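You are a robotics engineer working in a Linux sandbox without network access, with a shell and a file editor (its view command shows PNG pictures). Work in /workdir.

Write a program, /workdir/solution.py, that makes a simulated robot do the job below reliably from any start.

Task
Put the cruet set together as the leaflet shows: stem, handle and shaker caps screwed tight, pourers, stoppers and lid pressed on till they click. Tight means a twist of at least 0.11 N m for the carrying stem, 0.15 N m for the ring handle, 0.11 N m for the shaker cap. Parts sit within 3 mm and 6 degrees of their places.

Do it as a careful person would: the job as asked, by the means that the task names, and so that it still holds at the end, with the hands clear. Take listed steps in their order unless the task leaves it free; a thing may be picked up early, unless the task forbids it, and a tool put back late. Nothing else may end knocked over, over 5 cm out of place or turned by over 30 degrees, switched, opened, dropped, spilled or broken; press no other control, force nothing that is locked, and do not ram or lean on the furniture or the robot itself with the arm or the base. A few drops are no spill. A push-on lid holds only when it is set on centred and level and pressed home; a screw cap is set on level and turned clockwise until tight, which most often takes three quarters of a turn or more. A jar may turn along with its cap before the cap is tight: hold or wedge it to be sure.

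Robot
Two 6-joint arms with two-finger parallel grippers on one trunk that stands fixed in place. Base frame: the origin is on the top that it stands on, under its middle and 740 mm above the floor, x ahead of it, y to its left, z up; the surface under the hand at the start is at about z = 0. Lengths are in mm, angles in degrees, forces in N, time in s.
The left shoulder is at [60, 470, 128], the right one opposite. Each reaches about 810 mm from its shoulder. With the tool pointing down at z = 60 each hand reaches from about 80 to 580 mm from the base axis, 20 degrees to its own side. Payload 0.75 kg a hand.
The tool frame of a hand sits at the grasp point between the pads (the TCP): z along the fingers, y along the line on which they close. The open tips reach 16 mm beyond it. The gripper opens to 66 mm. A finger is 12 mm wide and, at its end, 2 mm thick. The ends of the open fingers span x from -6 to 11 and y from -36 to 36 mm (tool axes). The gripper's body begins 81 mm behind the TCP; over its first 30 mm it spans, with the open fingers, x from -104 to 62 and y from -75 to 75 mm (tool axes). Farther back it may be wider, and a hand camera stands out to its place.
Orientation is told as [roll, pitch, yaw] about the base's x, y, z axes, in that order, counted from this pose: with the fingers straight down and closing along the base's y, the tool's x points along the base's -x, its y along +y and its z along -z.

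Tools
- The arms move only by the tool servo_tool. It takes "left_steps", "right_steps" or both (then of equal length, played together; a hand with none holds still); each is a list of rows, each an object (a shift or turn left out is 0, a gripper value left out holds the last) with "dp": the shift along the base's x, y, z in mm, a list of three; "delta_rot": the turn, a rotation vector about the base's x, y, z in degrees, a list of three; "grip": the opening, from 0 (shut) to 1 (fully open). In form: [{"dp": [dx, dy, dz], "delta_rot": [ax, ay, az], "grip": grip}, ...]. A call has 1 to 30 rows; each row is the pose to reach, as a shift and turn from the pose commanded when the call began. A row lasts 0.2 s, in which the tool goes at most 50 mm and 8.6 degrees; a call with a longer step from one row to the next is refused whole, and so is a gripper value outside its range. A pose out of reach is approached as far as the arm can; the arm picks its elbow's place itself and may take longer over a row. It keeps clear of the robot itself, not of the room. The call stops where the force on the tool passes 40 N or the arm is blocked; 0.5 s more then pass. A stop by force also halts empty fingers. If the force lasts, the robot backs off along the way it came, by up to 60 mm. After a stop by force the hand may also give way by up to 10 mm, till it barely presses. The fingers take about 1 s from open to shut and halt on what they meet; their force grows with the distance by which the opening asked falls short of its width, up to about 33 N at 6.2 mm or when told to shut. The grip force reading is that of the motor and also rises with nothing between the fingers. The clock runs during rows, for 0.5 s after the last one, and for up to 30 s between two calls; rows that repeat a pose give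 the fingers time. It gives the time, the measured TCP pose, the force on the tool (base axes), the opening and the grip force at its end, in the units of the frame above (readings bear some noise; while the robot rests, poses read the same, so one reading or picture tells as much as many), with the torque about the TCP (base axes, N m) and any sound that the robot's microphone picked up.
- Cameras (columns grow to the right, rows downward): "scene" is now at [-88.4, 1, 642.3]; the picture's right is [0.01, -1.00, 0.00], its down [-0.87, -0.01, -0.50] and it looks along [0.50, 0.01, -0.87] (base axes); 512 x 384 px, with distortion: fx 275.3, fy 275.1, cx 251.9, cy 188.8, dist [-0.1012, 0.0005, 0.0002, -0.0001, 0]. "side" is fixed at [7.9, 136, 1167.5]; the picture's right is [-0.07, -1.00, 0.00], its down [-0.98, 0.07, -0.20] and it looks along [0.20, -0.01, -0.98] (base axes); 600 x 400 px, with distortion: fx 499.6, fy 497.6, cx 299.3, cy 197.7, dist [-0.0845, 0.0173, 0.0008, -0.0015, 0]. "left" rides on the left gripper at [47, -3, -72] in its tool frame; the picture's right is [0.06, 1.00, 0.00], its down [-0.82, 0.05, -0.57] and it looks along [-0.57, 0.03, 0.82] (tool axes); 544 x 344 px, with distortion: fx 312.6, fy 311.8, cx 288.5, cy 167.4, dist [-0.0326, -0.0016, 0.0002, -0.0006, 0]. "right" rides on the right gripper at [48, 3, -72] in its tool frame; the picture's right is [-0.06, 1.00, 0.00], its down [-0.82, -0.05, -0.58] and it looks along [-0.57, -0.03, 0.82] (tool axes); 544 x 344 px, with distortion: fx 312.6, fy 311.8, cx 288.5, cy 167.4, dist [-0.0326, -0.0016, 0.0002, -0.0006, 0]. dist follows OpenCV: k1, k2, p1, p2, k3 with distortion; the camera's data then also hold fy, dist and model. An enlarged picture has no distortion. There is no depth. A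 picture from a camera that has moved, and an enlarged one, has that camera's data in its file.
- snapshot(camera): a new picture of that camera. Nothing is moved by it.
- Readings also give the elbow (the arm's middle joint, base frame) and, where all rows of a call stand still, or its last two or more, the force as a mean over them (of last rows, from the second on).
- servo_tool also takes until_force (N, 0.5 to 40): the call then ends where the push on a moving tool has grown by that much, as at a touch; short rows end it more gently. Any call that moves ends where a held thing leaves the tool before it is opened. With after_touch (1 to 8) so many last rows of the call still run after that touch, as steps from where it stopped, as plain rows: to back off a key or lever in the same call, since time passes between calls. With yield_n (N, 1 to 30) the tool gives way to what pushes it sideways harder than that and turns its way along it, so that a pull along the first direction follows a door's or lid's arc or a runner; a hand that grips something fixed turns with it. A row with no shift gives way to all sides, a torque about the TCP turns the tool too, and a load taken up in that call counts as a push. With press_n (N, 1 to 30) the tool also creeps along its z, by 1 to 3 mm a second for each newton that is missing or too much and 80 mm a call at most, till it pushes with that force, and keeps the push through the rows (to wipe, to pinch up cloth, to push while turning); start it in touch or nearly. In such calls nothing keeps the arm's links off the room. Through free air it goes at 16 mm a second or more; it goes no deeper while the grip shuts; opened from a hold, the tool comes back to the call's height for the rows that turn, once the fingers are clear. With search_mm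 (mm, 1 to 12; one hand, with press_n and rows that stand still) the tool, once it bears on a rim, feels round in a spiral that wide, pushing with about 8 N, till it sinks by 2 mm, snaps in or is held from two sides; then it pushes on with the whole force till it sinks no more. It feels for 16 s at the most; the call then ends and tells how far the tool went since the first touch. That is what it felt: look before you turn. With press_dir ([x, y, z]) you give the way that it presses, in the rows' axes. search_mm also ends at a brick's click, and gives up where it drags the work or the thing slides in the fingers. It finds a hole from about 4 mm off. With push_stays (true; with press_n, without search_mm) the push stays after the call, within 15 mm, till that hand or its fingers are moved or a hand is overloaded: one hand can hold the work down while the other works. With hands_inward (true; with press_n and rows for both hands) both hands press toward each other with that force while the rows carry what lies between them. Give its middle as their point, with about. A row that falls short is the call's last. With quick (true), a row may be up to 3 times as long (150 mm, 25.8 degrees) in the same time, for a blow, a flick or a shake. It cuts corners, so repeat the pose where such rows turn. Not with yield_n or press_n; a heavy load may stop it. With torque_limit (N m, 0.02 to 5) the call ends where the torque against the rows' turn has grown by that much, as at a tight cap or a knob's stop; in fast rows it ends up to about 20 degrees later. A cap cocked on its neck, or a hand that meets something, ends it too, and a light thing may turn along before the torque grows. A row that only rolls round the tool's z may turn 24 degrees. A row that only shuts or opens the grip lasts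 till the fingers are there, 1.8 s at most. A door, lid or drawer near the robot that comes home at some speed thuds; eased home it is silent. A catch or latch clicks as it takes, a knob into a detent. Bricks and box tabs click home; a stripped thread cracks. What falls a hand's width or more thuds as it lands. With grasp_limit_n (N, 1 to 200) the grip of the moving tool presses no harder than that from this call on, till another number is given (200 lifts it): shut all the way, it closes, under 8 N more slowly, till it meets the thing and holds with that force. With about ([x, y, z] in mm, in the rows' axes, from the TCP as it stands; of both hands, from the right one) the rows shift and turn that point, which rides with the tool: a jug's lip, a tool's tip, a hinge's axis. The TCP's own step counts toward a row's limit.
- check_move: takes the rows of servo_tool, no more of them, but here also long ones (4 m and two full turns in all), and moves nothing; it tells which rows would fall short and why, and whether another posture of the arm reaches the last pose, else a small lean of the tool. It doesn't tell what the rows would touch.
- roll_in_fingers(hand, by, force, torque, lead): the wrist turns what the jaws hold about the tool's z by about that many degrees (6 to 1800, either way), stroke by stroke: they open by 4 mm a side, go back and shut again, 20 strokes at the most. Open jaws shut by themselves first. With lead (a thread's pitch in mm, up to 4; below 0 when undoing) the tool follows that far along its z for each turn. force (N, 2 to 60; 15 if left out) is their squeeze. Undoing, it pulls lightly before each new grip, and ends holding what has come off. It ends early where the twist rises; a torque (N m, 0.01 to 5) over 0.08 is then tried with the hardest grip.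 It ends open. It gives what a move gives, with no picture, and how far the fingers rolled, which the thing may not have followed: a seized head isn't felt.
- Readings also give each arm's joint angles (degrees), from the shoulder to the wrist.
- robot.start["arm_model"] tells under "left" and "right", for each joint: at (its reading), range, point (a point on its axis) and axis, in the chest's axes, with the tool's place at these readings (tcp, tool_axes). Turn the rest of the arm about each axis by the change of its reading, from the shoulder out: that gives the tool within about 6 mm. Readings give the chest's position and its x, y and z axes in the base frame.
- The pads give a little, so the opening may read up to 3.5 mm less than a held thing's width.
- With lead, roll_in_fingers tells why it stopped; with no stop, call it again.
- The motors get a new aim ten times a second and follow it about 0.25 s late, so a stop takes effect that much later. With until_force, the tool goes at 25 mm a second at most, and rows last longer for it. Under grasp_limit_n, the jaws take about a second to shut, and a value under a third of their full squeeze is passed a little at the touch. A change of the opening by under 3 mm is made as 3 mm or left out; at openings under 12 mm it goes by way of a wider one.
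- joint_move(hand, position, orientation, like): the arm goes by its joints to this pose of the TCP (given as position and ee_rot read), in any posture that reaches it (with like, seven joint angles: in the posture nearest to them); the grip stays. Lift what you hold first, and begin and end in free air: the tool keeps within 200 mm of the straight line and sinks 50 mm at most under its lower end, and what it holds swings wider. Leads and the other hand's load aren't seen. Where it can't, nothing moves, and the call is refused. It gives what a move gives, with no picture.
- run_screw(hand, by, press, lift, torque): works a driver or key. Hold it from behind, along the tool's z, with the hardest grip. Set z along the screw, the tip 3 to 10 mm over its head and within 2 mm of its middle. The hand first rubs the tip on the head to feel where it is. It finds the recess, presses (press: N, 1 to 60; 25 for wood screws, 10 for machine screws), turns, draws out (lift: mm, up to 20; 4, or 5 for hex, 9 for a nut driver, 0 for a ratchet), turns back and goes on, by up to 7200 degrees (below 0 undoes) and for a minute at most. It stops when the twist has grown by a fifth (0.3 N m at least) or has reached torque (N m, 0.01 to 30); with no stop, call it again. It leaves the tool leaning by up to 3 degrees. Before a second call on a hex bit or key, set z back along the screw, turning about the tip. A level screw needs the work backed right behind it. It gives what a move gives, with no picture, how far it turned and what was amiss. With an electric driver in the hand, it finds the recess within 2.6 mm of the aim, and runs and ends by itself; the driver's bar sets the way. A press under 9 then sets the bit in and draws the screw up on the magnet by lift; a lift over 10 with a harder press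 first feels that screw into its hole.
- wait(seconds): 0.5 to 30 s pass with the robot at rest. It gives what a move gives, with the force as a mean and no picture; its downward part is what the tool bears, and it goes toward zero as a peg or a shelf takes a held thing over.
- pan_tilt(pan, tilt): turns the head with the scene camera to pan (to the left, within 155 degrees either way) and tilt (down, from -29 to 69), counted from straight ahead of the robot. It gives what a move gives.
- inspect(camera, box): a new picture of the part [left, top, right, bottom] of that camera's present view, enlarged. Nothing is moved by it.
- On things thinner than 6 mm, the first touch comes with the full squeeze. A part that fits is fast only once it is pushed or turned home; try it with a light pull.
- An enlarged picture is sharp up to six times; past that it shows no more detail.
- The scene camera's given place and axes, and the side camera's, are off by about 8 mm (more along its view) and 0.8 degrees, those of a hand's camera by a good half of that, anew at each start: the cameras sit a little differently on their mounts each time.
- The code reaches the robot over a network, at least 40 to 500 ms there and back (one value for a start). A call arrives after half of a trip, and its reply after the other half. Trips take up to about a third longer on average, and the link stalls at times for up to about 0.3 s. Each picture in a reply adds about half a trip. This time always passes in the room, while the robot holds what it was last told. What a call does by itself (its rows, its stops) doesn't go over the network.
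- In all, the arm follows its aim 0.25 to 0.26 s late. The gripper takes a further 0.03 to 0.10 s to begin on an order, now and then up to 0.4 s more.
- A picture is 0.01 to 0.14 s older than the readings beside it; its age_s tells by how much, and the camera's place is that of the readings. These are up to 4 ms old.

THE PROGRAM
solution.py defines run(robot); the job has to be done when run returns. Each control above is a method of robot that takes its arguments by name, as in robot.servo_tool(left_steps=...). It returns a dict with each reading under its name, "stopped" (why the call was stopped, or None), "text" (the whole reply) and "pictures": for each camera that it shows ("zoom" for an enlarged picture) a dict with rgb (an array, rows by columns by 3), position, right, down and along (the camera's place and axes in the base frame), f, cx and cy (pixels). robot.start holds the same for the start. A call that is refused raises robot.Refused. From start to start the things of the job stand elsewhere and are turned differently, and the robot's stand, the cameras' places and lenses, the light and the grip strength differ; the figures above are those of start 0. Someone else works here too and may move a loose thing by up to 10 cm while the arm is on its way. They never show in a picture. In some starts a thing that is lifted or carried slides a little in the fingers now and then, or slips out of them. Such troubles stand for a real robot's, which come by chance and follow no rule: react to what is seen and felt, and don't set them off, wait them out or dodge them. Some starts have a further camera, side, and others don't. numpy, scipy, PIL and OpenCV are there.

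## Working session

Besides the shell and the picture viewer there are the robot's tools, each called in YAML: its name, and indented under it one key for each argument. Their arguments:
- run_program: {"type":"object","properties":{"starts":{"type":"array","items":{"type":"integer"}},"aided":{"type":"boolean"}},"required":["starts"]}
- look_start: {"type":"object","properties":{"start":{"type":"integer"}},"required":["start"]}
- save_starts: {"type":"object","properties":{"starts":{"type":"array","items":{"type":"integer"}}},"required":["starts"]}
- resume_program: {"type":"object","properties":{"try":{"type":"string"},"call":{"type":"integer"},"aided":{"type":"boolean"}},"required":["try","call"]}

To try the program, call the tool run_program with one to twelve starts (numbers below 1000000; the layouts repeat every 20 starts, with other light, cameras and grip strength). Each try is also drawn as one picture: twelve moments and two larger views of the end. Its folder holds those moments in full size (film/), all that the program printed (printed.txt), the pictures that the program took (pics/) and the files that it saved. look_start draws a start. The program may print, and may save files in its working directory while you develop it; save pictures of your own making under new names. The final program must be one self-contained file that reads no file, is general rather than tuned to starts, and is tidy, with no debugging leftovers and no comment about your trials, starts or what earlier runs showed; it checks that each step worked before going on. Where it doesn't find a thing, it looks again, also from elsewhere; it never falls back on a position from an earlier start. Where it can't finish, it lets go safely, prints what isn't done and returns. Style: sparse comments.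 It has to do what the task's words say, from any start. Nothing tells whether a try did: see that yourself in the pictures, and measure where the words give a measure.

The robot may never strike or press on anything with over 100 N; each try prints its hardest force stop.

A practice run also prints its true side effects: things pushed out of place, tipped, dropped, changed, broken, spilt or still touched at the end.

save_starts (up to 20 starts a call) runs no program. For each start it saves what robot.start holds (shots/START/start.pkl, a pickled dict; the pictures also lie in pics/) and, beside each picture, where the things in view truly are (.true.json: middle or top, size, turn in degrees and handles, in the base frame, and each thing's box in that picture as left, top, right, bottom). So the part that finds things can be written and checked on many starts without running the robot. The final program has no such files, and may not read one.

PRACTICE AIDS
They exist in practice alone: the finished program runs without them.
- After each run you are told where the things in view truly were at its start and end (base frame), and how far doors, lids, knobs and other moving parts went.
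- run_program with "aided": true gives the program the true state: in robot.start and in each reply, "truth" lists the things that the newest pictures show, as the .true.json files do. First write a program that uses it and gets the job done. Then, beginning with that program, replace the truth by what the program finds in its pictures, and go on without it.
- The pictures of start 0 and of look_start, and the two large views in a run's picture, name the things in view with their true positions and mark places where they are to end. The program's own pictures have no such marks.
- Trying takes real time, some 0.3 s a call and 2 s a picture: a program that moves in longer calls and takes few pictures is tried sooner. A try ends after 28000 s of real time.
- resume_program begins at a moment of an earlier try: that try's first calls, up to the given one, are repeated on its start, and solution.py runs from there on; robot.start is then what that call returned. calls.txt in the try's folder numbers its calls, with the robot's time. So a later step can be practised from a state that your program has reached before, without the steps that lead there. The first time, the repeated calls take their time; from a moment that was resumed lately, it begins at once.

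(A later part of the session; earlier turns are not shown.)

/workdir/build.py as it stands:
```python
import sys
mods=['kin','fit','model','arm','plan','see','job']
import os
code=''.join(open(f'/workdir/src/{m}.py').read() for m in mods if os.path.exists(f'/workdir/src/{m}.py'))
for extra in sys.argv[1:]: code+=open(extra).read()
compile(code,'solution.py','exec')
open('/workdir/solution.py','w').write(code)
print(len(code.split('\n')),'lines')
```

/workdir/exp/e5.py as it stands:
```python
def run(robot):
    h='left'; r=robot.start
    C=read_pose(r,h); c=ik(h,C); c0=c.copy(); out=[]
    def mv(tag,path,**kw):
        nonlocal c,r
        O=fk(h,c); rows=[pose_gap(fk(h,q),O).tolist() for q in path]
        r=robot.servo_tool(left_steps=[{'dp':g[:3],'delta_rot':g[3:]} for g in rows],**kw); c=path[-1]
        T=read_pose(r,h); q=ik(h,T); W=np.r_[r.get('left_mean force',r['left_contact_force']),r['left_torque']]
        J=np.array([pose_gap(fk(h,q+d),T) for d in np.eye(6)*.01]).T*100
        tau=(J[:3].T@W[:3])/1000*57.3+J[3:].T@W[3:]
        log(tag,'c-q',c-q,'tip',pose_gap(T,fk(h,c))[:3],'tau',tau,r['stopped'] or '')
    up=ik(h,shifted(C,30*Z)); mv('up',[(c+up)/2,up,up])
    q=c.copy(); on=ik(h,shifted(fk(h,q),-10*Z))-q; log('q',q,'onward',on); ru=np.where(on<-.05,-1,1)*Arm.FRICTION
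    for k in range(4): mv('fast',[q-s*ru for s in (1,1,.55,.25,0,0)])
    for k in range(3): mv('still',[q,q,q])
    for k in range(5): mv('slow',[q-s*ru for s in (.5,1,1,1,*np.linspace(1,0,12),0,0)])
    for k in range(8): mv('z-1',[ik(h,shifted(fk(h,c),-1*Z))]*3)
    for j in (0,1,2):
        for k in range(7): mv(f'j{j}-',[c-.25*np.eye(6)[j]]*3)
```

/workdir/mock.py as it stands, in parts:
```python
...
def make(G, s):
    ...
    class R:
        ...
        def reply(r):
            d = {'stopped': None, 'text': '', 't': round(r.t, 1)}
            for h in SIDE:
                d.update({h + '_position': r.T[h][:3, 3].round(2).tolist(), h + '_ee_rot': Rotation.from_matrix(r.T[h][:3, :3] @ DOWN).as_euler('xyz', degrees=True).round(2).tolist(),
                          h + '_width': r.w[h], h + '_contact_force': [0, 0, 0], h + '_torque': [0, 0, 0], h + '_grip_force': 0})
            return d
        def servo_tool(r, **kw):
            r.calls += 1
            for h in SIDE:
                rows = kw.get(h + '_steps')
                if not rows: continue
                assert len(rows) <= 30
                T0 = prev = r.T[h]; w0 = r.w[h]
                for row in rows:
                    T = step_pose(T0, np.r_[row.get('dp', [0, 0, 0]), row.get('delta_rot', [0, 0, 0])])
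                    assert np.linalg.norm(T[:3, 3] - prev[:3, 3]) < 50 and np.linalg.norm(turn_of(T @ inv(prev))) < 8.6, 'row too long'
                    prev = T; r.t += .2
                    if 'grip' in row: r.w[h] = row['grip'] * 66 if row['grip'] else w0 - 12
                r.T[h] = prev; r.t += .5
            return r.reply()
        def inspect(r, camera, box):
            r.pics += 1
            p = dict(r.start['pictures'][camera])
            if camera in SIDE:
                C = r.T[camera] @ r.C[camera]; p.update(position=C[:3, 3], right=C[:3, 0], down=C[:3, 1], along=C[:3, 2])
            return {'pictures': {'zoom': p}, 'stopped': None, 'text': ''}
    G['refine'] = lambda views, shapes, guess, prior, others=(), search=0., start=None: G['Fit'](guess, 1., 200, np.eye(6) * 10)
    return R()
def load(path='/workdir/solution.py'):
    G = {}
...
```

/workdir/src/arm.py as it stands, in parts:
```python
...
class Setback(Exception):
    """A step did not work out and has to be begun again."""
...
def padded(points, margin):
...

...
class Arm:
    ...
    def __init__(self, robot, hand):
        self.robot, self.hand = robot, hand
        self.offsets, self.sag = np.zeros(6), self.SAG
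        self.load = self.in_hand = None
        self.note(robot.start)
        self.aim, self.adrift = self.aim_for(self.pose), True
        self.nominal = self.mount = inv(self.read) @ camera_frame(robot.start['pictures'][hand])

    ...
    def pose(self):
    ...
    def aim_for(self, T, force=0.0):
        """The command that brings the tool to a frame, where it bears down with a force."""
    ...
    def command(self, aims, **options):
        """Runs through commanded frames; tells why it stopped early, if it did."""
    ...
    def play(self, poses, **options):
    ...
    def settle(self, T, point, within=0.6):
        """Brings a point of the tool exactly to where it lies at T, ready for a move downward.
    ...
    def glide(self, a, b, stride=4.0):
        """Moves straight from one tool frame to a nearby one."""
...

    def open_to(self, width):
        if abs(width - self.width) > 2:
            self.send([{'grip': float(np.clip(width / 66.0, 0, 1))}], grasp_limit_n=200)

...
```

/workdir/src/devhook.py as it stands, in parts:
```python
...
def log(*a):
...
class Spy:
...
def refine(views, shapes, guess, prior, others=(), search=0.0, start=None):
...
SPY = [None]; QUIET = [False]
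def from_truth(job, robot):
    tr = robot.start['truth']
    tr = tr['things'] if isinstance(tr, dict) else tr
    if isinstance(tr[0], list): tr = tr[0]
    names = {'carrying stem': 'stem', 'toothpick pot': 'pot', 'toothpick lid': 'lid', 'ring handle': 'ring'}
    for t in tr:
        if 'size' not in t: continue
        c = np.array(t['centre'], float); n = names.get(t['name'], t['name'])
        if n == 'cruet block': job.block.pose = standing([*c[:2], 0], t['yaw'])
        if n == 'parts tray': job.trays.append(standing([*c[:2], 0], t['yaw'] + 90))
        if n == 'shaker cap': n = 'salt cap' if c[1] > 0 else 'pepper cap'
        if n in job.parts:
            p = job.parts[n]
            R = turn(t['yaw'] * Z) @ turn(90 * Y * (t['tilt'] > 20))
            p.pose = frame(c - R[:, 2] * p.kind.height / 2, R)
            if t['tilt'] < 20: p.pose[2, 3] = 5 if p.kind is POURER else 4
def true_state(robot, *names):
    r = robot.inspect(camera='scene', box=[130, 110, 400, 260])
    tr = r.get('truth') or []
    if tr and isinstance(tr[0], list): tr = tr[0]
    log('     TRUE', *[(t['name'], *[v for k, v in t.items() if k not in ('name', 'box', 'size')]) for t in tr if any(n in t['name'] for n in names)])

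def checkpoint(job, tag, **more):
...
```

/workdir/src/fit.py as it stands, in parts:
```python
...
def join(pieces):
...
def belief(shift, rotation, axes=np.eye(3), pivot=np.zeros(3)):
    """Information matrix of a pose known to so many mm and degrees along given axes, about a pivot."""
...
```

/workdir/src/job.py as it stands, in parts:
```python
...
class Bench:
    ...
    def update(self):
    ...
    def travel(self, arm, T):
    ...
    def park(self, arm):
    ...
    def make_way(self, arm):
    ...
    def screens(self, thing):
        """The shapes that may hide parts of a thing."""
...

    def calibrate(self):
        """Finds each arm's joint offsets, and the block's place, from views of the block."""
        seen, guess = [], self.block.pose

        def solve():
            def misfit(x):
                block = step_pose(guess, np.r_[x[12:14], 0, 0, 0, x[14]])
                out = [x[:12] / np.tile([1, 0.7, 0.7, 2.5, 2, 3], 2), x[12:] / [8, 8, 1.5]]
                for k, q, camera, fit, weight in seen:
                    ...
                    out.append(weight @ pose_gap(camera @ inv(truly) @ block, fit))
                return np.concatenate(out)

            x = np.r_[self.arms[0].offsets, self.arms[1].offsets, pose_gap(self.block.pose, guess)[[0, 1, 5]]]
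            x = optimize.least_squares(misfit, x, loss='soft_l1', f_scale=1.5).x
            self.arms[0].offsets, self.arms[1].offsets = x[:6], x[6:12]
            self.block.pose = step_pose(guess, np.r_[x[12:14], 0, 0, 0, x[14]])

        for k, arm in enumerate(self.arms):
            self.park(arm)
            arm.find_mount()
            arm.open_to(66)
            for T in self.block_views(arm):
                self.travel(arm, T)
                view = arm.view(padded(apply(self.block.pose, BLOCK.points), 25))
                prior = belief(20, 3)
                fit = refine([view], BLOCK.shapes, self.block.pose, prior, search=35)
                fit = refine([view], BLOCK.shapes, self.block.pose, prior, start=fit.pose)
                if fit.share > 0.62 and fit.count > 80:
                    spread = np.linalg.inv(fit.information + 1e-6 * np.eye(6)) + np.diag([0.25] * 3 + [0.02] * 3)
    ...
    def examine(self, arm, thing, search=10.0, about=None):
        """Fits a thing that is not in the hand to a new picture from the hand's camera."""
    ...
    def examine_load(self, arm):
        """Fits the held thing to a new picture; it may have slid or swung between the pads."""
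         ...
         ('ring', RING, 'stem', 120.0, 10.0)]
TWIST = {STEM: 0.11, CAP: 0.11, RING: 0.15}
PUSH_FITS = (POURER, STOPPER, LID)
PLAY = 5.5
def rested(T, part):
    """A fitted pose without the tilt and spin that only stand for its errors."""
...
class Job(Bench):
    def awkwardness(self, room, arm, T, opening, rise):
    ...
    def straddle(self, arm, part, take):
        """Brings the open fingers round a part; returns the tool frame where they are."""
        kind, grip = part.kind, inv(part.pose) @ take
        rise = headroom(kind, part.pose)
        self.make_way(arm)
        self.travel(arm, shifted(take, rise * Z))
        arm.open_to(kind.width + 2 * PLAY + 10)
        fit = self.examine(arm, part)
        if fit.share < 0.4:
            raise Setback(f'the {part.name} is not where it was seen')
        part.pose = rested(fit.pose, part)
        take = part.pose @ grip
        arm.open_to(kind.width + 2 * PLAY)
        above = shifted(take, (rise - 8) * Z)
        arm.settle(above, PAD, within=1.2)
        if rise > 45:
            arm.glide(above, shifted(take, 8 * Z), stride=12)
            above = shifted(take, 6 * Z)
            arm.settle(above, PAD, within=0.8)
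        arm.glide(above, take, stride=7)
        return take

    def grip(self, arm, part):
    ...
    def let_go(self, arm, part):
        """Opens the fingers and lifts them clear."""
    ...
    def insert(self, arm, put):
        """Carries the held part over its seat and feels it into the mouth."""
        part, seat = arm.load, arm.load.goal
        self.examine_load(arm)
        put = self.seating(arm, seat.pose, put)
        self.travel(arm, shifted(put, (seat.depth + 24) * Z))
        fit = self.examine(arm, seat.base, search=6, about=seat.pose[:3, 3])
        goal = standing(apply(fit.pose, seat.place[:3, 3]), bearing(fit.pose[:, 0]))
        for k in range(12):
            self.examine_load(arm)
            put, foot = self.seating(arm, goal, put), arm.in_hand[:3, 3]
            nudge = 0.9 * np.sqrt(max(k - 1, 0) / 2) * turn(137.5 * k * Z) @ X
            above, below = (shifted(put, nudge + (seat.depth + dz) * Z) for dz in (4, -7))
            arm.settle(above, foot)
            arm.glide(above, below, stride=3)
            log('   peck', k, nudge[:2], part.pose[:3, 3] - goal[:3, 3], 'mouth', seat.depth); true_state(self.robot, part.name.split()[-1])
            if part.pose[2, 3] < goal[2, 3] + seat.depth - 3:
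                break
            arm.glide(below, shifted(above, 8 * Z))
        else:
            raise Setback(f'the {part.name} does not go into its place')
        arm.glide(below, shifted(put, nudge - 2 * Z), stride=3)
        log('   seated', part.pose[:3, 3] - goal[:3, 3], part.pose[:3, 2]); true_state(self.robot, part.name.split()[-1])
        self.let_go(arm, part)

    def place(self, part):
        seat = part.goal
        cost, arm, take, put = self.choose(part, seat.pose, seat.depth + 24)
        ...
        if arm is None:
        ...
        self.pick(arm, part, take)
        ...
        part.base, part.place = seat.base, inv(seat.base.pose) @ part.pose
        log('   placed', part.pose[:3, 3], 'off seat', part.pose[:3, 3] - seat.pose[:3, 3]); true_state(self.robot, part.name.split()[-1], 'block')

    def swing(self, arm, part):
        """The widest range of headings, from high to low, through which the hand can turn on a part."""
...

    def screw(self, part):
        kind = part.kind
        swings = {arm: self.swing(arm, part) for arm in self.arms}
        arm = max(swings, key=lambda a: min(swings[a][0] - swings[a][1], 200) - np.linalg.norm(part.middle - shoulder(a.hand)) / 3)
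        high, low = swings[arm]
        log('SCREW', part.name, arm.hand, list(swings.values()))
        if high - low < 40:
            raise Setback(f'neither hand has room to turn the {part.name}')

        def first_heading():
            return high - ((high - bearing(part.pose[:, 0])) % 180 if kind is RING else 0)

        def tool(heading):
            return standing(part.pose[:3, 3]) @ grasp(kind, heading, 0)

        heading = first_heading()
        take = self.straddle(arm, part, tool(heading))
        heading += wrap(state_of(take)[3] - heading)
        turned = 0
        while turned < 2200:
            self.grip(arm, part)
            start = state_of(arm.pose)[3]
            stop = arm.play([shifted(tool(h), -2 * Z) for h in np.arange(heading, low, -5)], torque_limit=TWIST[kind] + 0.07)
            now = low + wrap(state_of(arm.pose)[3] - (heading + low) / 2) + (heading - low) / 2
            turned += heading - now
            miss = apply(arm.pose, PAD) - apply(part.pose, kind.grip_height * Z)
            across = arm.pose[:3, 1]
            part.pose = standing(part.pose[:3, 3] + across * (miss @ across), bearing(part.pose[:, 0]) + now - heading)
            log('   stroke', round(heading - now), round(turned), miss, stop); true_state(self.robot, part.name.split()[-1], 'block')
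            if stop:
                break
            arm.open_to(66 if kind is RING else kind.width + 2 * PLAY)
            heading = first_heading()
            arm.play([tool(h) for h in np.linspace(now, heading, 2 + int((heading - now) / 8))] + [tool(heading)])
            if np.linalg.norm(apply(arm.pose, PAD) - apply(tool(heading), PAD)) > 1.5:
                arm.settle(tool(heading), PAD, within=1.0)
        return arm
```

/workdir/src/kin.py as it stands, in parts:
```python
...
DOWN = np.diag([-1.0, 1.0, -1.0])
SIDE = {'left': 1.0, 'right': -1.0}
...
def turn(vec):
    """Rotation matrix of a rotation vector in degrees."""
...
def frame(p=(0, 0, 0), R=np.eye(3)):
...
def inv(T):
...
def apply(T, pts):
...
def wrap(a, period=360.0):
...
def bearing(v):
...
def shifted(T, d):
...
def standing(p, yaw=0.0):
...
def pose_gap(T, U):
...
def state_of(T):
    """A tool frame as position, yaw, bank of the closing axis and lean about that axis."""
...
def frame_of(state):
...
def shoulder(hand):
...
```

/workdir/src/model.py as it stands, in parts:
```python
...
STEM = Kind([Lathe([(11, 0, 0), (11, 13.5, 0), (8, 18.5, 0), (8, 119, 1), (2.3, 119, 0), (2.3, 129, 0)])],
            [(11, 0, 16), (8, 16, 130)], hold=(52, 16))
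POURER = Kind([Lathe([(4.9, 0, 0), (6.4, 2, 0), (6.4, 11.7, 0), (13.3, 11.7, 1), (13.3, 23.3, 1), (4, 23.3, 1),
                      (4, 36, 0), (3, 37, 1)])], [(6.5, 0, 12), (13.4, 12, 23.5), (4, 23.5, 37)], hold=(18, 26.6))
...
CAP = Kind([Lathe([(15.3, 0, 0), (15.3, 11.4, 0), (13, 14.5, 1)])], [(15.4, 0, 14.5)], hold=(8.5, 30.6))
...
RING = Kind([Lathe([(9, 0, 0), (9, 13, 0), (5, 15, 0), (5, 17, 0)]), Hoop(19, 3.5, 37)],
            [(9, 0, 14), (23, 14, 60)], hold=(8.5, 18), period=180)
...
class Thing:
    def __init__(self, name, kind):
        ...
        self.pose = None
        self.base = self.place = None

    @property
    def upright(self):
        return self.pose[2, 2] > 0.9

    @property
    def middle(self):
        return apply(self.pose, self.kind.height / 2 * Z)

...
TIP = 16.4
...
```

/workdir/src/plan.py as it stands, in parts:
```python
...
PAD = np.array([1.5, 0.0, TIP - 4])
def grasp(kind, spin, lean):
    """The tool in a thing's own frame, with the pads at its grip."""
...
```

```bash
cd /workdir && python3 - <<'EOF'
s=open('src/arm.py').read()
s=s.replace("self.aim, self.adrift = self.aim_for(self.pose), True\n        return self.reply['stopped']","self.aim, self.adrift = self.read, True\n        return self.reply['stopped']")
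s=s.replace('''    def open_to(self, width):''','''    @property
    def twist(self):
        """The torque against a clockwise turn, with the wrist's own friction in it."""
        return -self.reply[self.hand + '_torque'] @ self.read[:3, 2]

    def open_to(self, width):''').replace("-self.reply[self.hand + '_torque'] @ self.read[:3, 2]","-self.read[:3, 2] @ self.reply[self.hand + '_torque']")
open('src/arm.py','w').write(s)
s=open('src/model.py').read()
s=s.replace("        self.base = self.place = None\n","        self.base = self.place = None\n        self.turned = 0.0\n")
open('src/model.py','w').write(s)
s=open('src/job.py').read()
a=s.index("    def screw(self, part):")
s=s[:a]+'''    def screw(self, part):
        kind, (thread, twist) = part.kind, THREADS[part.kind]
        swings = {arm: self.swing(arm, part) for arm in self.arms}
        arm = max(swings, key=lambda a: min(swings[a][0] - swings[a][1], 200) - np.linalg.norm(part.middle - shoulder(a.hand)) / 3)
        high, low = swings[arm]
        log('SCREW', part.name, arm.hand, [np.round(v) for v in swings.values()])
        if high - low < 40:
            raise Setback(f'neither hand has room to turn the {part.name}')

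        def first_heading():
            return high - ((high - bearing(part.pose[:, 0])) % 180 if kind is RING else 0)

        def tool(h):
            return standing(part.pose[:3, 3]) @ grasp(kind, h, 0)

        heading = first_heading()
        heading += wrap(state_of(self.straddle(arm, part, tool(heading)))[3] - heading)
        self.grip(arm, part)
        felt = []
        while part.turned < thread + 700:
            if heading < low + 6:
                arm.open_to(66 if kind is RING else kind.width + 2 * PLAY)
                arm.play([tool(h) for h in np.linspace(heading, first_heading(), 2 + int((first_heading() - heading) / 8))])
                heading = first_heading()
                if np.linalg.norm(apply(arm.pose, PAD) - apply(tool(heading), PAD)) > 2:
                    arm.settle(tool(heading), PAD, within=1.2)
                self.grip(arm, part)
            ahead = thread - 50 - part.turned
            step = min(heading - low, max(ahead, STEP[0]))
            headings = np.linspace(heading, heading - step, 2 + int(step / (7.5 if ahead > 12 else 4)))[1:]
            stop = arm.command([arm.aim_for(tool(h), force=2 if ahead > 12 else 6) for h in headings])
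            done = step - wrap(state_of(arm.pose)[3] - heading + step)
            heading, part.turned = heading - done, part.turned + done
            miss = apply(arm.pose, PAD) - apply(part.pose, kind.grip_height * Z)
            across = arm.pose[:3, 1]
            part.pose = standing(part.pose[:3, 3] + across * (miss @ across), bearing(part.pose[:, 0]) - done)
            felt.append(arm.twist)
            log('   stroke', round(done), round(part.turned), 'twist', round(arm.twist, 2), miss, stop or '', brief(self.robot, part.name, 'block'))
            if stop or (len(felt) > 4 and sum(f > 0.22 for f in felt[-4:]) >= 3):
                break
        checkpoint(self, 'tight_' + part.name.split()[0])
        self.let_go(arm, part)
        self.find_block(arm)

    def find_block(self, arm):
        fit = self.examine(arm, self.block, search=12)
        if fit.share > 0.5:
            self.block.pose = standing([*fit.pose[:2, 3], 0], bearing(fit.pose[:, 0]))
            self.update()

    def press(self, part):
        kind = part.kind
        top, opening = (23.3, 13) if kind is POURER else (kind.height, 0)
        room, best = self.room(part), (np.inf, None, None)
        for lean, arm in itertools.product((0, -5, 5, -10, 10, -15, 15, -20, 20, -25, 25), self.arms):
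            for spin in range(0, 360, 15) if (lean / 5) ** 2 < best[0] else ():
                R = turn(spin * Z) @ turn(lean * Y) @ DOWN
                T = standing(part.pose[:3, 3]) @ frame(top * Z - R @ NAIL, R)
                best = min(best, (self.awkwardness(room, arm, T, opening, 30) + (lean / 5) ** 2, arm, T), key=lambda b: b[0])
        cost, arm, T = best
        log('PRESS', part.name, cost, arm and (arm.hand, state_of(T)))
        if arm is None:
            raise Setback(f'neither hand can press on the {part.name}')
        self.make_way(arm)
        self.travel(arm, shifted(T, (kind.height - top + 22) * Z))
        arm.open_to(kind.width + 20)
        fit = self.examine(arm, part, search=6)
        if fit.share < 0.4:
            raise Setback(f'the {part.name} is not where it was put')
        T = shifted(T, apply(fit.pose, top * Z) - apply(part.pose, top * Z))
        part.pose = rested(fit.pose, part)
        arm.open_to(opening)
        above = shifted(T, (kind.height - top + 5) * Z)
        arm.settle(above, NAIL)
        arm.glide(above, T)
        for force in (5, 10, 15, 20, 25, 30, 35, 40, 45):
            stop = arm.command([arm.aim_for(T, force - d) for d in (3, 1.5, 0)])
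            log('   press', force, pose_gap(arm.pose, T), arm.reply[arm.hand + '_contact_force'], stop or '', brief(self.robot, part.name))
            if stop or 'click' in arm.reply['text']:
                break
        arm.command([arm.aim_for(T, force * k) for k in (0.6, 0.3, 0)])
        arm.glide(T, shifted(T, (kind.height - top + 25) * Z), stride=8)
        arm.open_to(kind.width + 20)
        fit = self.examine(arm, part, search=6)
        part.pose = rested(fit.pose, part)
        part.place = inv(part.base.pose) @ part.pose
        log('   pressed', 'off seat', part.pose[:3, 3] - part.goal.pose[:3, 3], brief(self.robot, part.name))
'''
s=s.replace("TWIST = {STEM: 0.11, CAP: 0.11, RING: 0.15}","THREADS = {STEM: (1440, 0.11), CAP: (240, 0.11), RING: (500, 0.15)}\nSTEP = [12]\nNAIL = np.array([3.5, 0, TIP])")
s=s.replace("""'mouth', seat.depth); true_state(self.robot, part.name.split()[-1])""","""'mouth', seat.depth, brief(self.robot, part.name))""")
s=s.replace("""part.pose[:3, 2]); true_state(self.robot, part.name.split()[-1])""","""part.pose[:3, 2], brief(self.robot, part.name))""")
s=s.replace("""seat.pose[:3, 3]); true_state(self.robot, part.name.split()[-1], 'block')""","""seat.pose[:3, 3], brief(self.robot, part.name, seat.base.name))""")
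s=s.replace("""        goal = standing(apply(fit.pose, seat.place[:3, 3]), bearing(fit.pose[:, 0]))
""","""        if fit.share < 0.4:
            raise Setback(f'the {seat.base.name} is not where it was seen')
        goal = standing(apply(fit.pose, seat.place[:3, 3]), bearing(fit.pose[:, 0]))
        seat.base.pose = goal @ inv(seat.place)
        if seat.base.base:
            seat.base.place = inv(seat.base.base.pose) @ seat.base.pose
        self.update()
""")
s=s.replace("        for k in range(12):\n            self.examine_load(arm)","        for k in range(8):\n            self.examine_load(arm)")
s=s.replace("    def calibrate(self):","    def calibrate(self, hands=SIDE):").replace("        for k, arm in enumerate(self.arms):\n            self.park(arm)\n","        for k, arm in enumerate(self.arms):\n            if arm.hand not in hands: continue\n            self.park(arm)\n")
open('src/job.py','w').write(s)
s=open('src/devhook.py').read()
s+='''
ALIAS = {'stem': 'carrying stem', 'pot': 'toothpick pot', 'lid': 'toothpick lid', 'ring': 'ring handle', 'block': 'cruet block', 'salt cap': 'shaker cap', 'pepper cap': 'shaker cap'}
def brief(robot, *names):
    if not robot.start.get('truth'): return ''
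    tr = robot.inspect(camera='scene', box=[100, 100, 420, 270]).get('truth') or []
    if tr and isinstance(tr[0], list): tr = tr[0]
    return ' '.join(f"<{n} {t['centre'][0]:.0f},{t['centre'][1]:.0f} z{t['foot_top_z'][0]:.0f}-{t['foot_top_z'][1]:.0f} y{t['yaw']:.0f} t{t['tilt']}>" for n in names for t in tr if t['name'] == ALIAS.get(n, n) and 'size' in t and not (t['name'] == 'shaker cap' and t['centre'][2] < 15))
def true_axis(job, robot):
    """Lying parts: tries all headings against a picture from above."""
    for part in job.parts.values():
        if part.pose is not None and not part.upright and part.name in WANT:
            arm = job.arms[part.pose[1, 3] < 0]; mid = part.middle
            T = frame_of([*mid[:2], 75, bearing(mid - shoulder(arm.hand)), 0, 0]); job.travel(arm, shifted(T, 45 * Z))
            view = arm.view(padded(mid[None], 30)); fits = []; QUIET[0] = True
            for h in range(0, 360, 15):
                R = turn(h * Z) @ turn(90 * Y); G = frame(mid - R[:, 2] * part.kind.height / 2, R)
                f = refine([view], part.kind.shapes, G, belief([6, 6, 1.5], [3, 3, 15], pivot=mid - G[:3, 3]), job.screens(part), 6); fits.append((f.share, h, f.pose))
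            QUIET[0] = False; fits.sort(key=lambda f: -f[0]); log('AXIS', part.name, [(round(a, 2), h) for a, h, _ in fits[:5]])
            R = turn(fits[0][1] * Z) @ turn(90 * Y); part.pose = frame(mid, R); part.pose = rested(fits[0][2], part)
WANT = []
'''
open('src/devhook.py','w').write(s)
EOF
cat > exp/e15.py <<'EOF'
def run(robot):
    robot = SPY[0] = Spy(robot)
    n=int(os.getcwd().split('start')[-1])
    job = Job(robot); from_truth(job, robot)
    hands,steps={20:(['left'],['oil cruet','oil pourer','oil stopper']),
      41:(['right'],['vinegar cruet','vinegar pourer','vinegar stopper']),
      63:(['left'],['salt shaker','salt cap']),
      43:(['left','right'],['pot','lid']),
      103:(['left','right'],['stem','ring'])}[n]
    for arm in job.arms[::-1]: job.park(arm)
    job.calibrate(hands); WANT.extend(steps); true_axis(job,robot)
    job.arms=[a for a in job.arms if a.hand in hands]
    for name in steps:
        part=job.parts[name]
        job.place(part); checkpoint(job,name.replace(' ','_'))
        if part.kind in THREADS: job.screw(part)
        if part.kind in PUSH_FITS: job.press(part)
EOF
python3 build.py src/devhook.py exp/e15.py; cat > tmp/m1.py <<'EOF'
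import mock,os,traceback
G=mock.load()
for n in (20,41,63,43,103):
    os.makedirs(f'/workdir/tmp/mock/start{n}/fits',exist_ok=True); os.chdir(f'/workdir/tmp/mock/start{n}')
    r=mock.make(G,n%20)
    try: G['run'](r); print(n,'ok',r.t)
    except Exception: print(n,traceback.format_exc()[-600:])
EOF
python3 - <<'EOF'
s=open('/workdir/mock.py').read()
s=s.replace("        def inspect(","""        def joint_move(r, hand, position, orientation, like):
            r.T[hand] = frame(position, Rotation.from_euler('xyz', orientation, degrees=True).as_matrix() @ DOWN); r.t += 1
            return r.reply()
        def inspect(""").replace("h + '_grip_force': 0})","h + '_grip_force': 0, h + '_joint angles': [0] * 7})")
s=s.replace("    return R()","    G['Arm'].SAG = np.zeros(6); G['Arm'].GIVE = np.zeros(6)\n    return R()")
s=s.replace("row['grip'] * 66 if row['grip'] else w0 - 12","row['grip'] * 66 if row['grip'] else min(w0 - 12, 60) * (len(rows) > 1) - 39 * (w0 > 65.9 and len(rows) > 1)")
open('/workdir/mock.py','w').write(s)
EOF
time python3 - < tmp/m1.py; grep -h "PLACE\|PRESS\|SCREW" tmp/mock/trace.txt | cut -c1-200
```

```text
1389 lines
20 Traceback (most recent call last):
  File "<stdin>", line 6, in <module>
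  File "/workdir/solution.py", line 1386, in run
    job.place(part); checkpoint(job,name.replace(' ','_'))
    ~~~~~~~~~^^^^^^
  File "/workdir/solution.py", line 1157, in place
    self.pick(arm, part, take)
    ~~~~~~~~~^^^^^^^^^^^^^^^^^
  File "/workdir/solution.py", line 1106, in pick
    self.grip(arm, part)
    ~~~~~~~~~^^^^^^^^^^^
  File "/workdir/solution.py", line 1096, in grip
    raise Setback(f'the {part.name} is not between the fingers')
Setback: the oil cruet is not between the fingers

41 Traceback (most recent call last):
  File "<stdin>", line 6, in <module>
  File "/workdir/solution.py", line 1382, in run
    job.calibrate(hands); WANT.extend(steps); true_axis(job,robot)
                                              ~~~~~~~~~^^^^^^^^^^^
  File "/workdir/solution.py", line 1363, in true_axis
    arm = job.arms[part.pose[1, 3] < 0]; mid = part.middle
          ~~~~~~~~^^^^^^^^^^^^^^^^^^^^^
TypeError: list indices must be integers or slices, not numpy.bool

63 Traceback (most recent call last):
  File "<stdin>", line 6, in <module>
  File "/workdir/solution.py", line 1382, in run
    job.calibrate(hands); WANT.extend(steps); true_axis(job,robot)
                                              ~~~~~~~~~^^^^^^^^^^^
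  File "/workdir/solution.py", line 1363, in true_axis
    arm = job.arms[part.pose[1, 3] < 0]; mid = part.middle
          ~~~~~~~~^^^^^^^^^^^^^^^^^^^^^
TypeError: list indices must be integers or slices, not numpy.bool

43 Traceback (most recent call last):
  File "<stdin>", line 6, in <module>
  File "/workdir/solution.py", line 1382, in run
    job.calibrate(hands); WANT.extend(steps); true_axis(job,robot)
                                              ~~~~~~~~~^^^^^^^^^^^
  File "/workdir/solution.py", line 1363, in true_axis
    arm = job.arms[part.pose[1, 3] < 0]; mid = part.middle
          ~~~~~~~~^^^^^^^^^^^^^^^^^^^^^
TypeError: list indices must be integers or slices, not numpy.bool

103 Traceback (most recent call last):
  File "<stdin>", line 6, in <module>
  File "/workdir/solution.py", line 1382, in run
    job.calibrate(hands); WANT.extend(steps); true_axis(job,robot)
                                              ~~~~~~~~~^^^^^^^^^^^
  File "/workdir/solution.py", line 1363, in true_axis
    arm = job.arms[part.pose[1, 3] < 0]; mid = part.middle
          ~~~~~~~~^^^^^^^^^^^^^^^^^^^^^
TypeError: list indices must be integers or slices, not numpy.bool

PLACE oil cruet 0.07221964569449062 ('left', array([ 356.  ,  247.89,   58.4 , -132.  ,    0.  ,    0.  ]), array([194.89, -27.64,  67.4 ,  34.  ,   0.  ,   0.  ]))
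real	0m5.288s
user	0m4.749s
sys	0m0.241s
```

```bash
cd /workdir && python3 - <<'EOF'
s=open('mock.py').read()
s=s.replace("min(w0 - 12, 60) * (len(rows) > 1) - 39 * (w0 > 65.9 and len(rows) > 1)","r.want * (len(rows) > 1)")
s=s.replace("    return R()","""    robot = R(); grip = G.setdefault('_grip', G['Job'].grip)
    def wrapped(job, arm, part, *a):
        robot.want = part.kind.width - 1.5; return grip(job, arm, part, *a)
    G['Job'].grip = wrapped
    return robot""")
open('mock.py','w').write(s)
EOF
sed -i 's/job.arms\[part.pose\[1, 3\] < 0\]/job.arms[int(part.pose[1, 3] < 0)]/; s/WANT.extend(steps)/WANT[:]=steps/' src/devhook.py exp/e15.py; python3 build.py src/devhook.py exp/e15.py; time python3 - < tmp/m1.py; grep -h "PLACE\|PRESS\|SCREW" tmp/mock/trace.txt | cut -c1-200
```

```text
1389 lines
20 ok 169.19999999999945
41 ok 189.7999999999985
63 ok 218.19999999999757
43 ok 153.80000000000007
103 Traceback (most recent call last):
  File "<stdin>", line 6, in <module>
  File "/workdir/solution.py", line 1386, in run
    job.place(part); checkpoint(job,name.replace(' ','_'))
    ~~~~~~~~~^^^^^^
  File "/workdir/solution.py", line 1156, in place
    raise Setback(f'neither arm can bring the {part.name} to its place')
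Setback: neither arm can bring the ring to its place

PLACE oil cruet 0.07221964569449062 ('left', array([ 356.  ,  247.89,   58.4 , -132.  ,    0.  ,    0.  ]), array([194.89, -27.64,  67.4 ,  34.  ,   0.  ,   0.  ]))
PLACE oil pourer 0.18512052666896753 ('left', array([277.02, 259.59,  35.48, -87.  ,   0.  ,  -5.  ]), array([193.78, -28.88, 134.78, -71.  ,   0.  ,  -5.  ]))
PRESS oil pourer 0.26727711348204936 ('left', array([190.15, -28.48, 142.  , 180.  ,   0.  ,   0.  ]))
PLACE oil stopper 0.1938934042973307 ('left', array([280.02, 199.59,  28.48, -87.  ,   0.  ,  -5.  ]), array([193.78, -28.87, 150.08, -71.  ,   0.  ,  -5.  ]))
PRESS oil stopper 0.7741107668273782 ('left', array([190.15, -28.48, 162.  , 180.  ,   0.  ,   0.  ]))
PLACE vinegar cruet 8.64718373020579e-05 ('right', array([ 371.9 , -313.98,   54.4 ,  137.  ,    0.  ,    0.  ]), array([317.27, -99.73,  63.4 , -43.  ,   0.  ,   0.  ]))
PLACE vinegar pourer 0.9084589334365606 ('right', array([ 265.38, -280.  ,   28.87,  180.  ,    0.  ,  -25.  ]), array([ 304.31,  -99.12,  113.18, -178.  ,    0.  ,   65.  ]))
PRESS vinegar pourer 0.0 ('right', array([319.67, -98.71, 129.  ,  -0.  ,   0.  ,   0.  ]))
PLACE vinegar stopper 1.1380626466203627 ('right', array([ 317.83, -293.  ,   24.17,  180.  ,    0.  ,  -20.  ]), array([305.43, -92.99, 127.43, 152.  ,   0.  ,  70.  ]))
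PRESS vinegar stopper 0.12250000000001592 ('right', array([319.68, -98.7 , 149.  ,  -0.  ,   0.  ,   0.  ]))
PLACE salt shaker 0.3377685449955298 ('left', array([ 95.  , 307.42,  55.22, -90.  ,   0.  ,   5.  ]), array([134.9 ,  77.84,  64.22, -89.  ,   0.  ,   5.  ]))
PLACE salt cap 0.35741954767592893 ('left', array([ 95.39, 248.55,  24.9 , -75.  ,   0.  ,   0.  ]), array([136.35,  80.44,  81.9 ,   1.  ,   0.  ,   0.  ]))
SCREW salt cap left [array([  71., -229.])]
PLACE pot 0.0 ('left', array([ 95. , 186.5,  64.4, -90. ,   0. ,   0. ]), array([136.03,  12.92,  73.4 , -89.  ,   0.  ,   0.  ]))
PLACE lid 0.026413082581430394 ('right', array([  96.46, -171.34,   31.4 ,  -13.  ,    0.  ,    0.  ]), array([137.45,  14.83,  99.9 ,  16.  ,   0.  ,   0.  ]))
PRESS lid 0.0 ('left', array([139.5 ,  14.42, 105.9 ,  -0.  ,   0.  ,   0.  ]))
PLACE stem 3.471922461291509 ('left', array([266.12, 190.  ,  67.87,  -0.  ,   0.  , -25.  ]), array([204.93,  19.51,  98.87, -89.  ,   0.  , -25.  ]))
SCREW stem left [array([  78., -222.]), array([223., -77.])]
PLACE ring inf None
real	0m9.411s
user	0m9.340s
sys	0m0.133s
```

```bash
cd /workdir && python3 - <<'EOF'
s=open('src/devhook.py').read()
s=s.replace("        if n == 'parts tray': job.trays.append(standing([*c[:2], 0], t['yaw'] + 90))\n","")
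s=s.replace("def true_state(","""    for names, d in ((('stem', 'pot', 'salt shaker', 'oil cruet'), (1.5, 4.5)), (('ring', 'lid', 'pepper shaker', 'vinegar cruet'), (2, -3))):
        c = np.mean([job.parts[n].pose[:2, 3] for n in names], axis=0) + d
        job.trays.append(standing([*c, 0], bearing(job.parts[names[2]].pose[:, 0]) + 90))
def true_state(""")
open('src/devhook.py','w').write(s)
EOF
python3 build.py src/devhook.py exp/e15.py; python3 - < tmp/m1.py; grep -h "PLACE\|PRESS\|SCREW" tmp/mock/trace.txt | tail -3 | cut -c1-200
```

```text
1391 lines
20 ok 161.4999999999997
41 ok 189.7999999999985
63 ok 216.79999999999762
43 ok 144.60000000000048
103 ok 511.4999999999852
SCREW stem left [array([  78., -222.]), array([223., -77.])]
PLACE ring 6.733671247091327 ('right', array([ 269.87, -168.37,   24.45,   92.  ,    0.  ,   10.  ]), array([208.17,  13.87, 173.45, -29.  ,   0.  ,  10.  ]))
SCREW ring left [array([  78., -222.]), array([223., -77.])]
```

run_program:
  starts: [20,41,63,43,103]
  aided: true

```text
start 20: the program crashed; ended at 10 s after 10 calls; force stops 0; side effects: none; picture: runs/018_start20/film.png
truly, at the start (base frame, mm): cruet block middle [259.0, -60.0, 23.0], turned 4.0 degrees; oil cruet middle [358.0, 249.0, 57.0], turned -87.0 degrees; vinegar cruet middle [376.0, -329.0, 50.0], turned -82.0 degrees; salt shaker middle [197.0, 257.0, 35.0], turned -87.0 degrees; pepper shaker middle [220.0, -367.0, 35.0], turned -82.0 degrees; toothpick pot middle [203.0, 135.0, 39.0], turned -87.0 degrees; carrying stem middle [377.0, 145.0, 69.0], turned -87.0 degrees; ring handle middle [377.0, -228.0, 34.0], turned -82.0 degrees; oil pourer middle [277.0, 260.0, 24.0], turned -87.0 degrees; oil stopper middle [280.0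, 200.0, 15.0], turned -87.0 degrees; vinegar pourer middle [277.0, -315.0, 17.0], turned -122.0 degrees; vinegar stopper middle [320.0, -310.0, 12.0], turned 105.0 degrees; shaker cap middle [200.0, 197.0, 11.0], turned -87.0 degrees; shaker cap middle [211.0, -308.0, 11.0], turned -82.0 degrees; toothpick lid middle [203.0, -247.0, 14.0], turned -82.0 degrees; parts tray middle [296.0, -296.0, 9.0], turned -82.0 degrees
truly, at the end (base frame, mm): cruet block middle [259.0, -60.0, 23.0], turned 4.0 degrees; oil cruet middle [358.0, 249.0, 57.0], turned -87.0 degrees; vinegar cruet middle [376.0, -329.0, 50.0], turned -82.0 degrees; salt shaker middle [197.0, 257.0, 35.0], turned -87.0 degrees; pepper shaker middle [220.0, -367.0, 35.0], turned -82.0 degrees; toothpick pot middle [203.0, 135.0, 39.0], turned -87.0 degrees; carrying stem middle [377.0, 145.0, 69.0], turned -87.0 degrees; ring handle middle [377.0, -228.0, 34.0], turned -82.0 degrees; oil pourer middle [277.0, 260.0, 24.0], turned -87.0 degrees; oil stopper middle [280.0, 200.0, 15.0], turned -87.0 degrees; vinegar pourer middle [277.0, -315.0, 17.0], turned -122.0 degrees; vinegar stopper middle [320.0, -310.0, 12.0], turned 105.0 degrees; shaker cap middle [200.0, 197.0, 11.0], turned -87.0 degrees; shaker cap middle [211.0, -308.0, 11.0], turned -82.0 degrees; toothpick lid middle [203.0, -247.0, 14.0], turned -82.0 degrees; parts tray middle [296.0, -296.0, 9.0], turned -82.0 degrees
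Traceback (most recent call last):
  File "solution.py", line 1384, in run
    job.calibrate(hands); WANT[:]=steps; true_axis(job,robot)
    ~~~~~~~~~~~~~^^^^^^^
  File "solution.py", line 953, in calibrate
    arm.find_mount()
    ~~~~~~~~~~~~~~^^
  File "solution.py", line 729, in find_mount
    raise Setback(f'the {self.hand} camera does not show its fingers')
<run_path>.Setback: the left camera does not show its fingers

start 41: the program crashed; ended at 195 s after 130 calls; force stops 0; side effects: cruet vinegar pourer is still touched; picture: runs/018_start41/film.png
truly, at the start (base frame, mm): cruet block middle [278.0, -37.0, 23.0], turned -88.0 degrees; oil cruet middle [355.0, 245.0, 57.0], turned -90.0 degrees; vinegar cruet middle [373.0, -315.0, 50.0], turned -88.0 degrees; salt shaker middle [195.0, 260.0, 35.0], turned -90.0 degrees; pepper shaker middle [214.0, -336.0, 35.0], turned -88.0 degrees; toothpick pot middle [195.0, 138.0, 39.0], turned -90.0 degrees; carrying stem middle [370.0, 140.0, 69.0], turned -90.0 degrees; ring handle middle [384.0, -214.0, 34.0], turned -88.0 degrees; oil pourer middle [275.0, 260.0, 24.0], turned -90.0 degrees; oil stopper middle [311.0, 171.0, 12.0], turned -174.0 degrees; vinegar pourer middle [262.0, -280.0, 17.0], turned -13.0 degrees; vinegar stopper middle [314.0, -293.0, 12.0], turned -124.0 degrees; shaker cap middle [195.0, 200.0, 11.0], turned -90.0 degrees; shaker cap middle [211.0, -276.0, 11.0], turned -88.0 degrees; toothpick lid middle [209.0, -214.0, 14.0], turned -88.0 degrees; parts tray middle [280.0, 200.0, 9.0], turned -90.0 degrees
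truly, at the end (base frame, mm): cruet block middle [278.0, -37.0, 23.0], turned -88.0 degrees; oil cruet middle [355.0, 245.0, 57.0], turned -90.0 degrees; vinegar cruet middle [316.0, -99.0, 59.0], turned 93.0 degrees; salt shaker middle [195.0, 260.0, 35.0], turned -90.0 degrees; pepper shaker middle [214.0, -336.0, 35.0], turned -88.0 degrees; toothpick pot middle [195.0, 138.0, 39.0], turned -90.0 degrees; carrying stem middle [370.0, 140.0, 69.0], turned -90.0 degrees; ring handle middle [384.0, -214.0, 34.0], turned -88.0 degrees; oil pourer middle [275.0, 260.0, 24.0], turned -90.0 degrees; oil stopper middle [311.0, 171.0, 12.0], turned -174.0 degrees; vinegar pourer middle [312.0, -101.0, 128.0], turned 159.0 degrees; vinegar stopper middle [313.0, -295.0, 12.0], turned -101.0 degrees; shaker cap middle [195.0, 200.0, 11.0], turned -90.0 degrees; shaker cap middle [211.0, -276.0, 11.0], turned -88.0 degrees; toothpick lid middle [209.0, -214.0, 14.0], turned -88.0 degrees; parts tray middle [296.0, -273.0, 9.0], turned -88.0 degrees
Traceback (most recent call last):
  File "solution.py", line 1388, in run
    job.place(part); checkpoint(job,name.replace(' ','_'))
    ~~~~~~~~~^^^^^^
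  File "solution.py", line 1158, in place
    self.insert(arm, put)
    ~~~~~~~~~~~^^^^^^^^^^
  File "solution.py", line 1146, in insert
    raise Setback(f'the {part.name} does not go into its place')
<run_path>.Setback: the vinegar pourer does not go into its place

start 63: the program ran to its end; ended at 241 s after 155 calls; force stops 0; side effects: none; picture: runs/018_start63/film.png
truly, at the start (base frame, mm): cruet block middle [169.0, 15.0, 23.0], turned -89.0 degrees; oil cruet middle [265.0, 267.0, 57.0], turned -113.0 degrees; vinegar cruet middle [259.0, -272.0, 50.0], turned -88.0 degrees; salt shaker middle [95.0, 310.0, 35.0], turned -90.0 degrees; pepper shaker middle [100.0, -293.0, 35.0], turned -88.0 degrees; toothpick pot middle [95.0, 188.0, 39.0], turned -90.0 degrees; carrying stem middle [270.0, 190.0, 69.0], turned -90.0 degrees; ring handle middle [270.0, -172.0, 34.0], turned -88.0 degrees; oil pourer middle [175.0, 310.0, 24.0], turned -90.0 degrees; oil stopper middle [147.0, 235.0, 12.0], turned 145.0 degrees; vinegar pourer middle [187.0, -264.0, 17.0], turned 7.0 degrees; vinegar stopper middle [200.0, -222.0, 12.0], turned -67.0 degrees; shaker cap middle [95.0, 250.0, 11.0], turned -90.0 degrees; shaker cap middle [97.0, -233.0, 11.0], turned -88.0 degrees; toothpick lid middle [95.0, -171.0, 14.0], turned -88.0 degrees; leaflet middle [456.0, 317.0, 133.0], turned -96.0 degrees
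truly, at the end (base frame, mm): cruet block middle [169.0, 15.0, 23.0], turned -90.0 degrees; oil cruet middle [265.0, 267.0, 57.0], turned -113.0 degrees; vinegar cruet middle [259.0, -272.0, 50.0], turned -88.0 degrees; salt shaker middle [135.0, 81.0, 44.0], turned -92.0 degrees; pepper shaker middle [100.0, -293.0, 35.0], turned -88.0 degrees; toothpick pot middle [95.0, 188.0, 39.0], turned -90.0 degrees; carrying stem middle [270.0, 190.0, 69.0], turned -90.0 degrees; ring handle middle [270.0, -172.0, 34.0], turned -88.0 degrees; oil pourer middle [175.0, 310.0, 24.0], turned -90.0 degrees; oil stopper middle [146.0, 233.0, 12.0], turned -122.0 degrees; vinegar pourer middle [187.0, -264.0, 17.0], turned 7.0 degrees; vinegar stopper middle [200.0, -222.0, 12.0], turned -67.0 degrees; shaker cap middle [135.0, 81.0, 72.0], turned 160.0 degrees; shaker cap middle [97.0, -233.0, 11.0], turned -88.0 degrees; toothpick lid middle [95.0, -171.0, 14.0], turned -88.0 degrees; parts tray middle [180.0, 250.0, 9.0], turned -90.0 degrees

start 43: the program ran to its end; ended at 228 s after 138 calls; force stops 0; side effects: none; picture: runs/018_start43/film.png
truly, at the start (base frame, mm): cruet block middle [169.0, 15.0, 23.0], turned -89.0 degrees; oil cruet middle [265.0, 267.0, 57.0], turned -113.0 degrees; vinegar cruet middle [259.0, -272.0, 50.0], turned -88.0 degrees; salt shaker middle [95.0, 310.0, 35.0], turned -90.0 degrees; pepper shaker middle [100.0, -293.0, 35.0], turned -88.0 degrees; toothpick pot middle [95.0, 188.0, 39.0], turned -90.0 degrees; carrying stem middle [270.0, 190.0, 69.0], turned -90.0 degrees; ring handle middle [270.0, -172.0, 34.0], turned -88.0 degrees; oil pourer middle [175.0, 310.0, 24.0], turned -90.0 degrees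; oil stopper middle [147.0, 235.0, 12.0], turned 145.0 degrees; vinegar pourer middle [187.0, -264.0, 17.0], turned 7.0 degrees; vinegar stopper middle [200.0, -222.0, 12.0], turned -67.0 degrees; shaker cap middle [95.0, 250.0, 11.0], turned -90.0 degrees; shaker cap middle [97.0, -233.0, 11.0], turned -88.0 degrees; toothpick lid middle [95.0, -171.0, 14.0], turned -88.0 degrees; leaflet middle [456.0, 317.0, 133.0], turned -96.0 degrees
truly, at the end (base frame, mm): cruet block middle [169.0, 15.0, 23.0], turned -89.0 degrees; oil cruet middle [265.0, 267.0, 57.0], turned -113.0 degrees; vinegar cruet middle [259.0, -272.0, 50.0], turned -88.0 degrees; salt shaker middle [95.0, 310.0, 35.0], turned -90.0 degrees; pepper shaker middle [100.0, -293.0, 35.0], turned -88.0 degrees; toothpick pot middle [136.0, 15.0, 48.0], turned -90.0 degrees; carrying stem middle [270.0, 190.0, 69.0], turned -90.0 degrees; ring handle middle [270.0, -172.0, 34.0], turned -88.0 degrees; oil pourer middle [175.0, 310.0, 24.0], turned -90.0 degrees; oil stopper middle [146.0, 233.0, 12.0], turned -122.0 degrees; vinegar pourer middle [187.0, -266.0, 17.0], turned -69.0 degrees; vinegar stopper middle [200.0, -224.0, 12.0], turned -107.0 degrees; shaker cap middle [95.0, 250.0, 11.0], turned -90.0 degrees; shaker cap middle [97.0, -233.0, 11.0], turned -88.0 degrees; toothpick lid middle [136.0, 15.0, 85.0], turned 58.0 degrees; parts tray middle [180.0, 250.0, 9.0], turned -90.0 degrees

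start 103: the program ran to its end; ended at 538 s after 345 calls; force stops 0; side effects: none; picture: runs/018_start103/film.png
truly, at the start (base frame, mm): cruet block middle [169.0, 15.0, 23.0], turned -89.0 degrees; oil cruet middle [265.0, 267.0, 57.0], turned -113.0 degrees; vinegar cruet middle [259.0, -272.0, 50.0], turned -88.0 degrees; salt shaker middle [95.0, 310.0, 35.0], turned -90.0 degrees; pepper shaker middle [100.0, -293.0, 35.0], turned -88.0 degrees; toothpick pot middle [95.0, 188.0, 39.0], turned -90.0 degrees; carrying stem middle [270.0, 190.0, 69.0], turned -90.0 degrees; ring handle middle [270.0, -172.0, 34.0], turned -88.0 degrees; oil pourer middle [175.0, 310.0, 24.0], turned -90.0 degrees; oil stopper middle [147.0, 235.0, 12.0], turned 145.0 degrees; vinegar pourer middle [187.0, -264.0, 17.0], turned 7.0 degrees; vinegar stopper middle [200.0, -222.0, 12.0], turned -67.0 degrees; shaker cap middle [95.0, 250.0, 11.0], turned -90.0 degrees; shaker cap middle [97.0, -233.0, 11.0], turned -88.0 degrees; toothpick lid middle [95.0, -171.0, 14.0], turned -88.0 degrees; leaflet middle [456.0, 317.0, 133.0], turned -96.0 degrees
truly, at the end (base frame, mm): cruet block middle [172.0, 21.0, 23.0], turned -87.0 degrees; oil cruet middle [263.0, 270.0, 57.0], turned -113.0 degrees; vinegar cruet middle [256.0, -277.0, 50.0], turned -88.0 degrees; salt shaker middle [93.0, 312.0, 35.0], turned -90.0 degrees; pepper shaker middle [96.0, -297.0, 35.0], turned -88.0 degrees; toothpick pot middle [93.0, 190.0, 39.0], turned -90.0 degrees; carrying stem middle [208.0, 23.0, 100.0], turned 62.0 degrees; ring handle middle [208.0, 23.0, 186.0], turned -49.0 degrees; oil pourer middle [173.0, 312.0, 24.0], turned -90.0 degrees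; oil stopper middle [146.0, 239.0, 12.0], turned 58.0 degrees; vinegar pourer middle [184.0, -270.0, 17.0], turned -67.0 degrees; vinegar stopper middle [197.0, -229.0, 12.0], turned -108.0 degrees; shaker cap middle [93.0, 252.0, 11.0], turned -90.0 degrees; shaker cap middle [94.0, -237.0, 11.0], turned -88.0 degrees; toothpick lid middle [93.0, -175.0, 14.0], turned -88.0 degrees; parts tray middle [178.0, 253.0, 9.0], turned -90.0 degrees
```

```bash
cd /workdir && for s in 20 41; do grep -v "^#" runs/018_start$s/trace.txt | grep -v "BLOCK call [0-9]\{1,2\} \|CHECKP" | cut -c1-200 | sed -e 's/ moved.*//' | tr -s ' '; done
```

```text
AXIS vinegar pourer [(0.53, 345), (0.45, 165), (0.28, 60), (0.27, 90), (0.26, 150)]
AXIS vinegar stopper [(0.72, 165), (0.7, 180), (0.52, 75), (0.52, 345), (0.49, 0)]
PLACE vinegar cruet 8.64718373020579e-05 ('right', array([ 371.9 , -313.98, 54.4 , 137. , 0. , 0. ]), array([322.63, -99.51, 63.4 , -42.56, 0. , 0. ]))
 fit 7 VINEGAR call 28 share 0.69 n 376
 fit 8 VINEGAR call 38 share 0.56 n 227
 fit 9 VINEGAR call 40 share 0.58 n 225
 fit 11 VINEGAR call 44 share 0.69 n 232
 peck 0 [0. 0.] [-0.4 0.76 16.19] mouth 22.0 <vinegar cruet 316,-98 z28-121 y93 t0>
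 seated [-0.3 0.83 0.7 ] [0. 0. 1.] <vinegar cruet 316,-98 z13-105 y93 t0>
 fit 12 VINEGAR call 57 share 0.67 n 363
 placed [319.45 -98.32 14.6 ] off seat [-0.15 0.84 2.06] <vinegar cruet 316,-99 z13-105 y93 t0> <block 278,-37 z0-46 y-88 t0>
PLACE vinegar pourer 0.06551696627864714 ('right', array([ 272.22, -282.24, 27.03, -13.29, 0. , 25.07]), array([309.1 , -96.02, 119.5 , -12.57, 0. , -65. ]))
 fit 13 POURER call 61 share 0.56 n 216
 fit 14 POURER call 67 share 0.55 n 203
 fit 15 POURER call 69 share 0.50 n 203
 fit 16 VINEGAR call 71 share 0.83 n 114
 fit 17 POURER call 72 share 0.51 n 252
 peck 0 [0. 0.] [-0.23 0.74 10.93] mouth 11.7 <vinegar pourer 313,-97 z105-142 y159 t1>
 fit 18 POURER call 78 share 0.49 n 257
 peck 1 [0. 0.] [ 0.76 1.62 10.81] mouth 11.7 <vinegar pourer 313,-96 z105-142 y158 t1>
 fit 19 POURER call 87 share 0.47 n 255
 peck 2 [ 0.06 -0.63] [ 0.6 1.59 10.98] mouth 11.7 <vinegar pourer 313,-96 z105-143 y159 t2>
 fit 20 POURER call 94 share 0.50 n 257
 peck 3 [0.55 0.71] [-0.03 2.44 10.91] mouth 11.7 <vinegar pourer 313,-95 z105-142 y158 t0>
 fit 21 POURER call 101 share 0.49 n 255
 peck 4 [-1.09 -0.19] [-1.14 1.24 11.01] mouth 11.7 <vinegar pourer 311,-97 z105-143 y158 t2>
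 fit 22 POURER call 107 share 0.47 n 256
 peck 5 [ 1.07 -0.68] [ 2.01 0.74 10.9 ] mouth 11.7 <vinegar pourer 315,-97 z105-142 y158 t0>
 fit 23 POURER call 117 share 0.54 n 257
 peck 6 [-0.37 1.37] [ 1.04 3.44 10.87] mouth 11.7 <vinegar pourer 313,-94 z105-143 y158 t1>
 fit 24 POURER call 125 share 0.52 n 255
 peck 7 [-0.72 -1.38] [-0.13 -0.91 10.92] mouth 11.7 <vinegar pourer 313,-99 z105-142 y159 t0>
```

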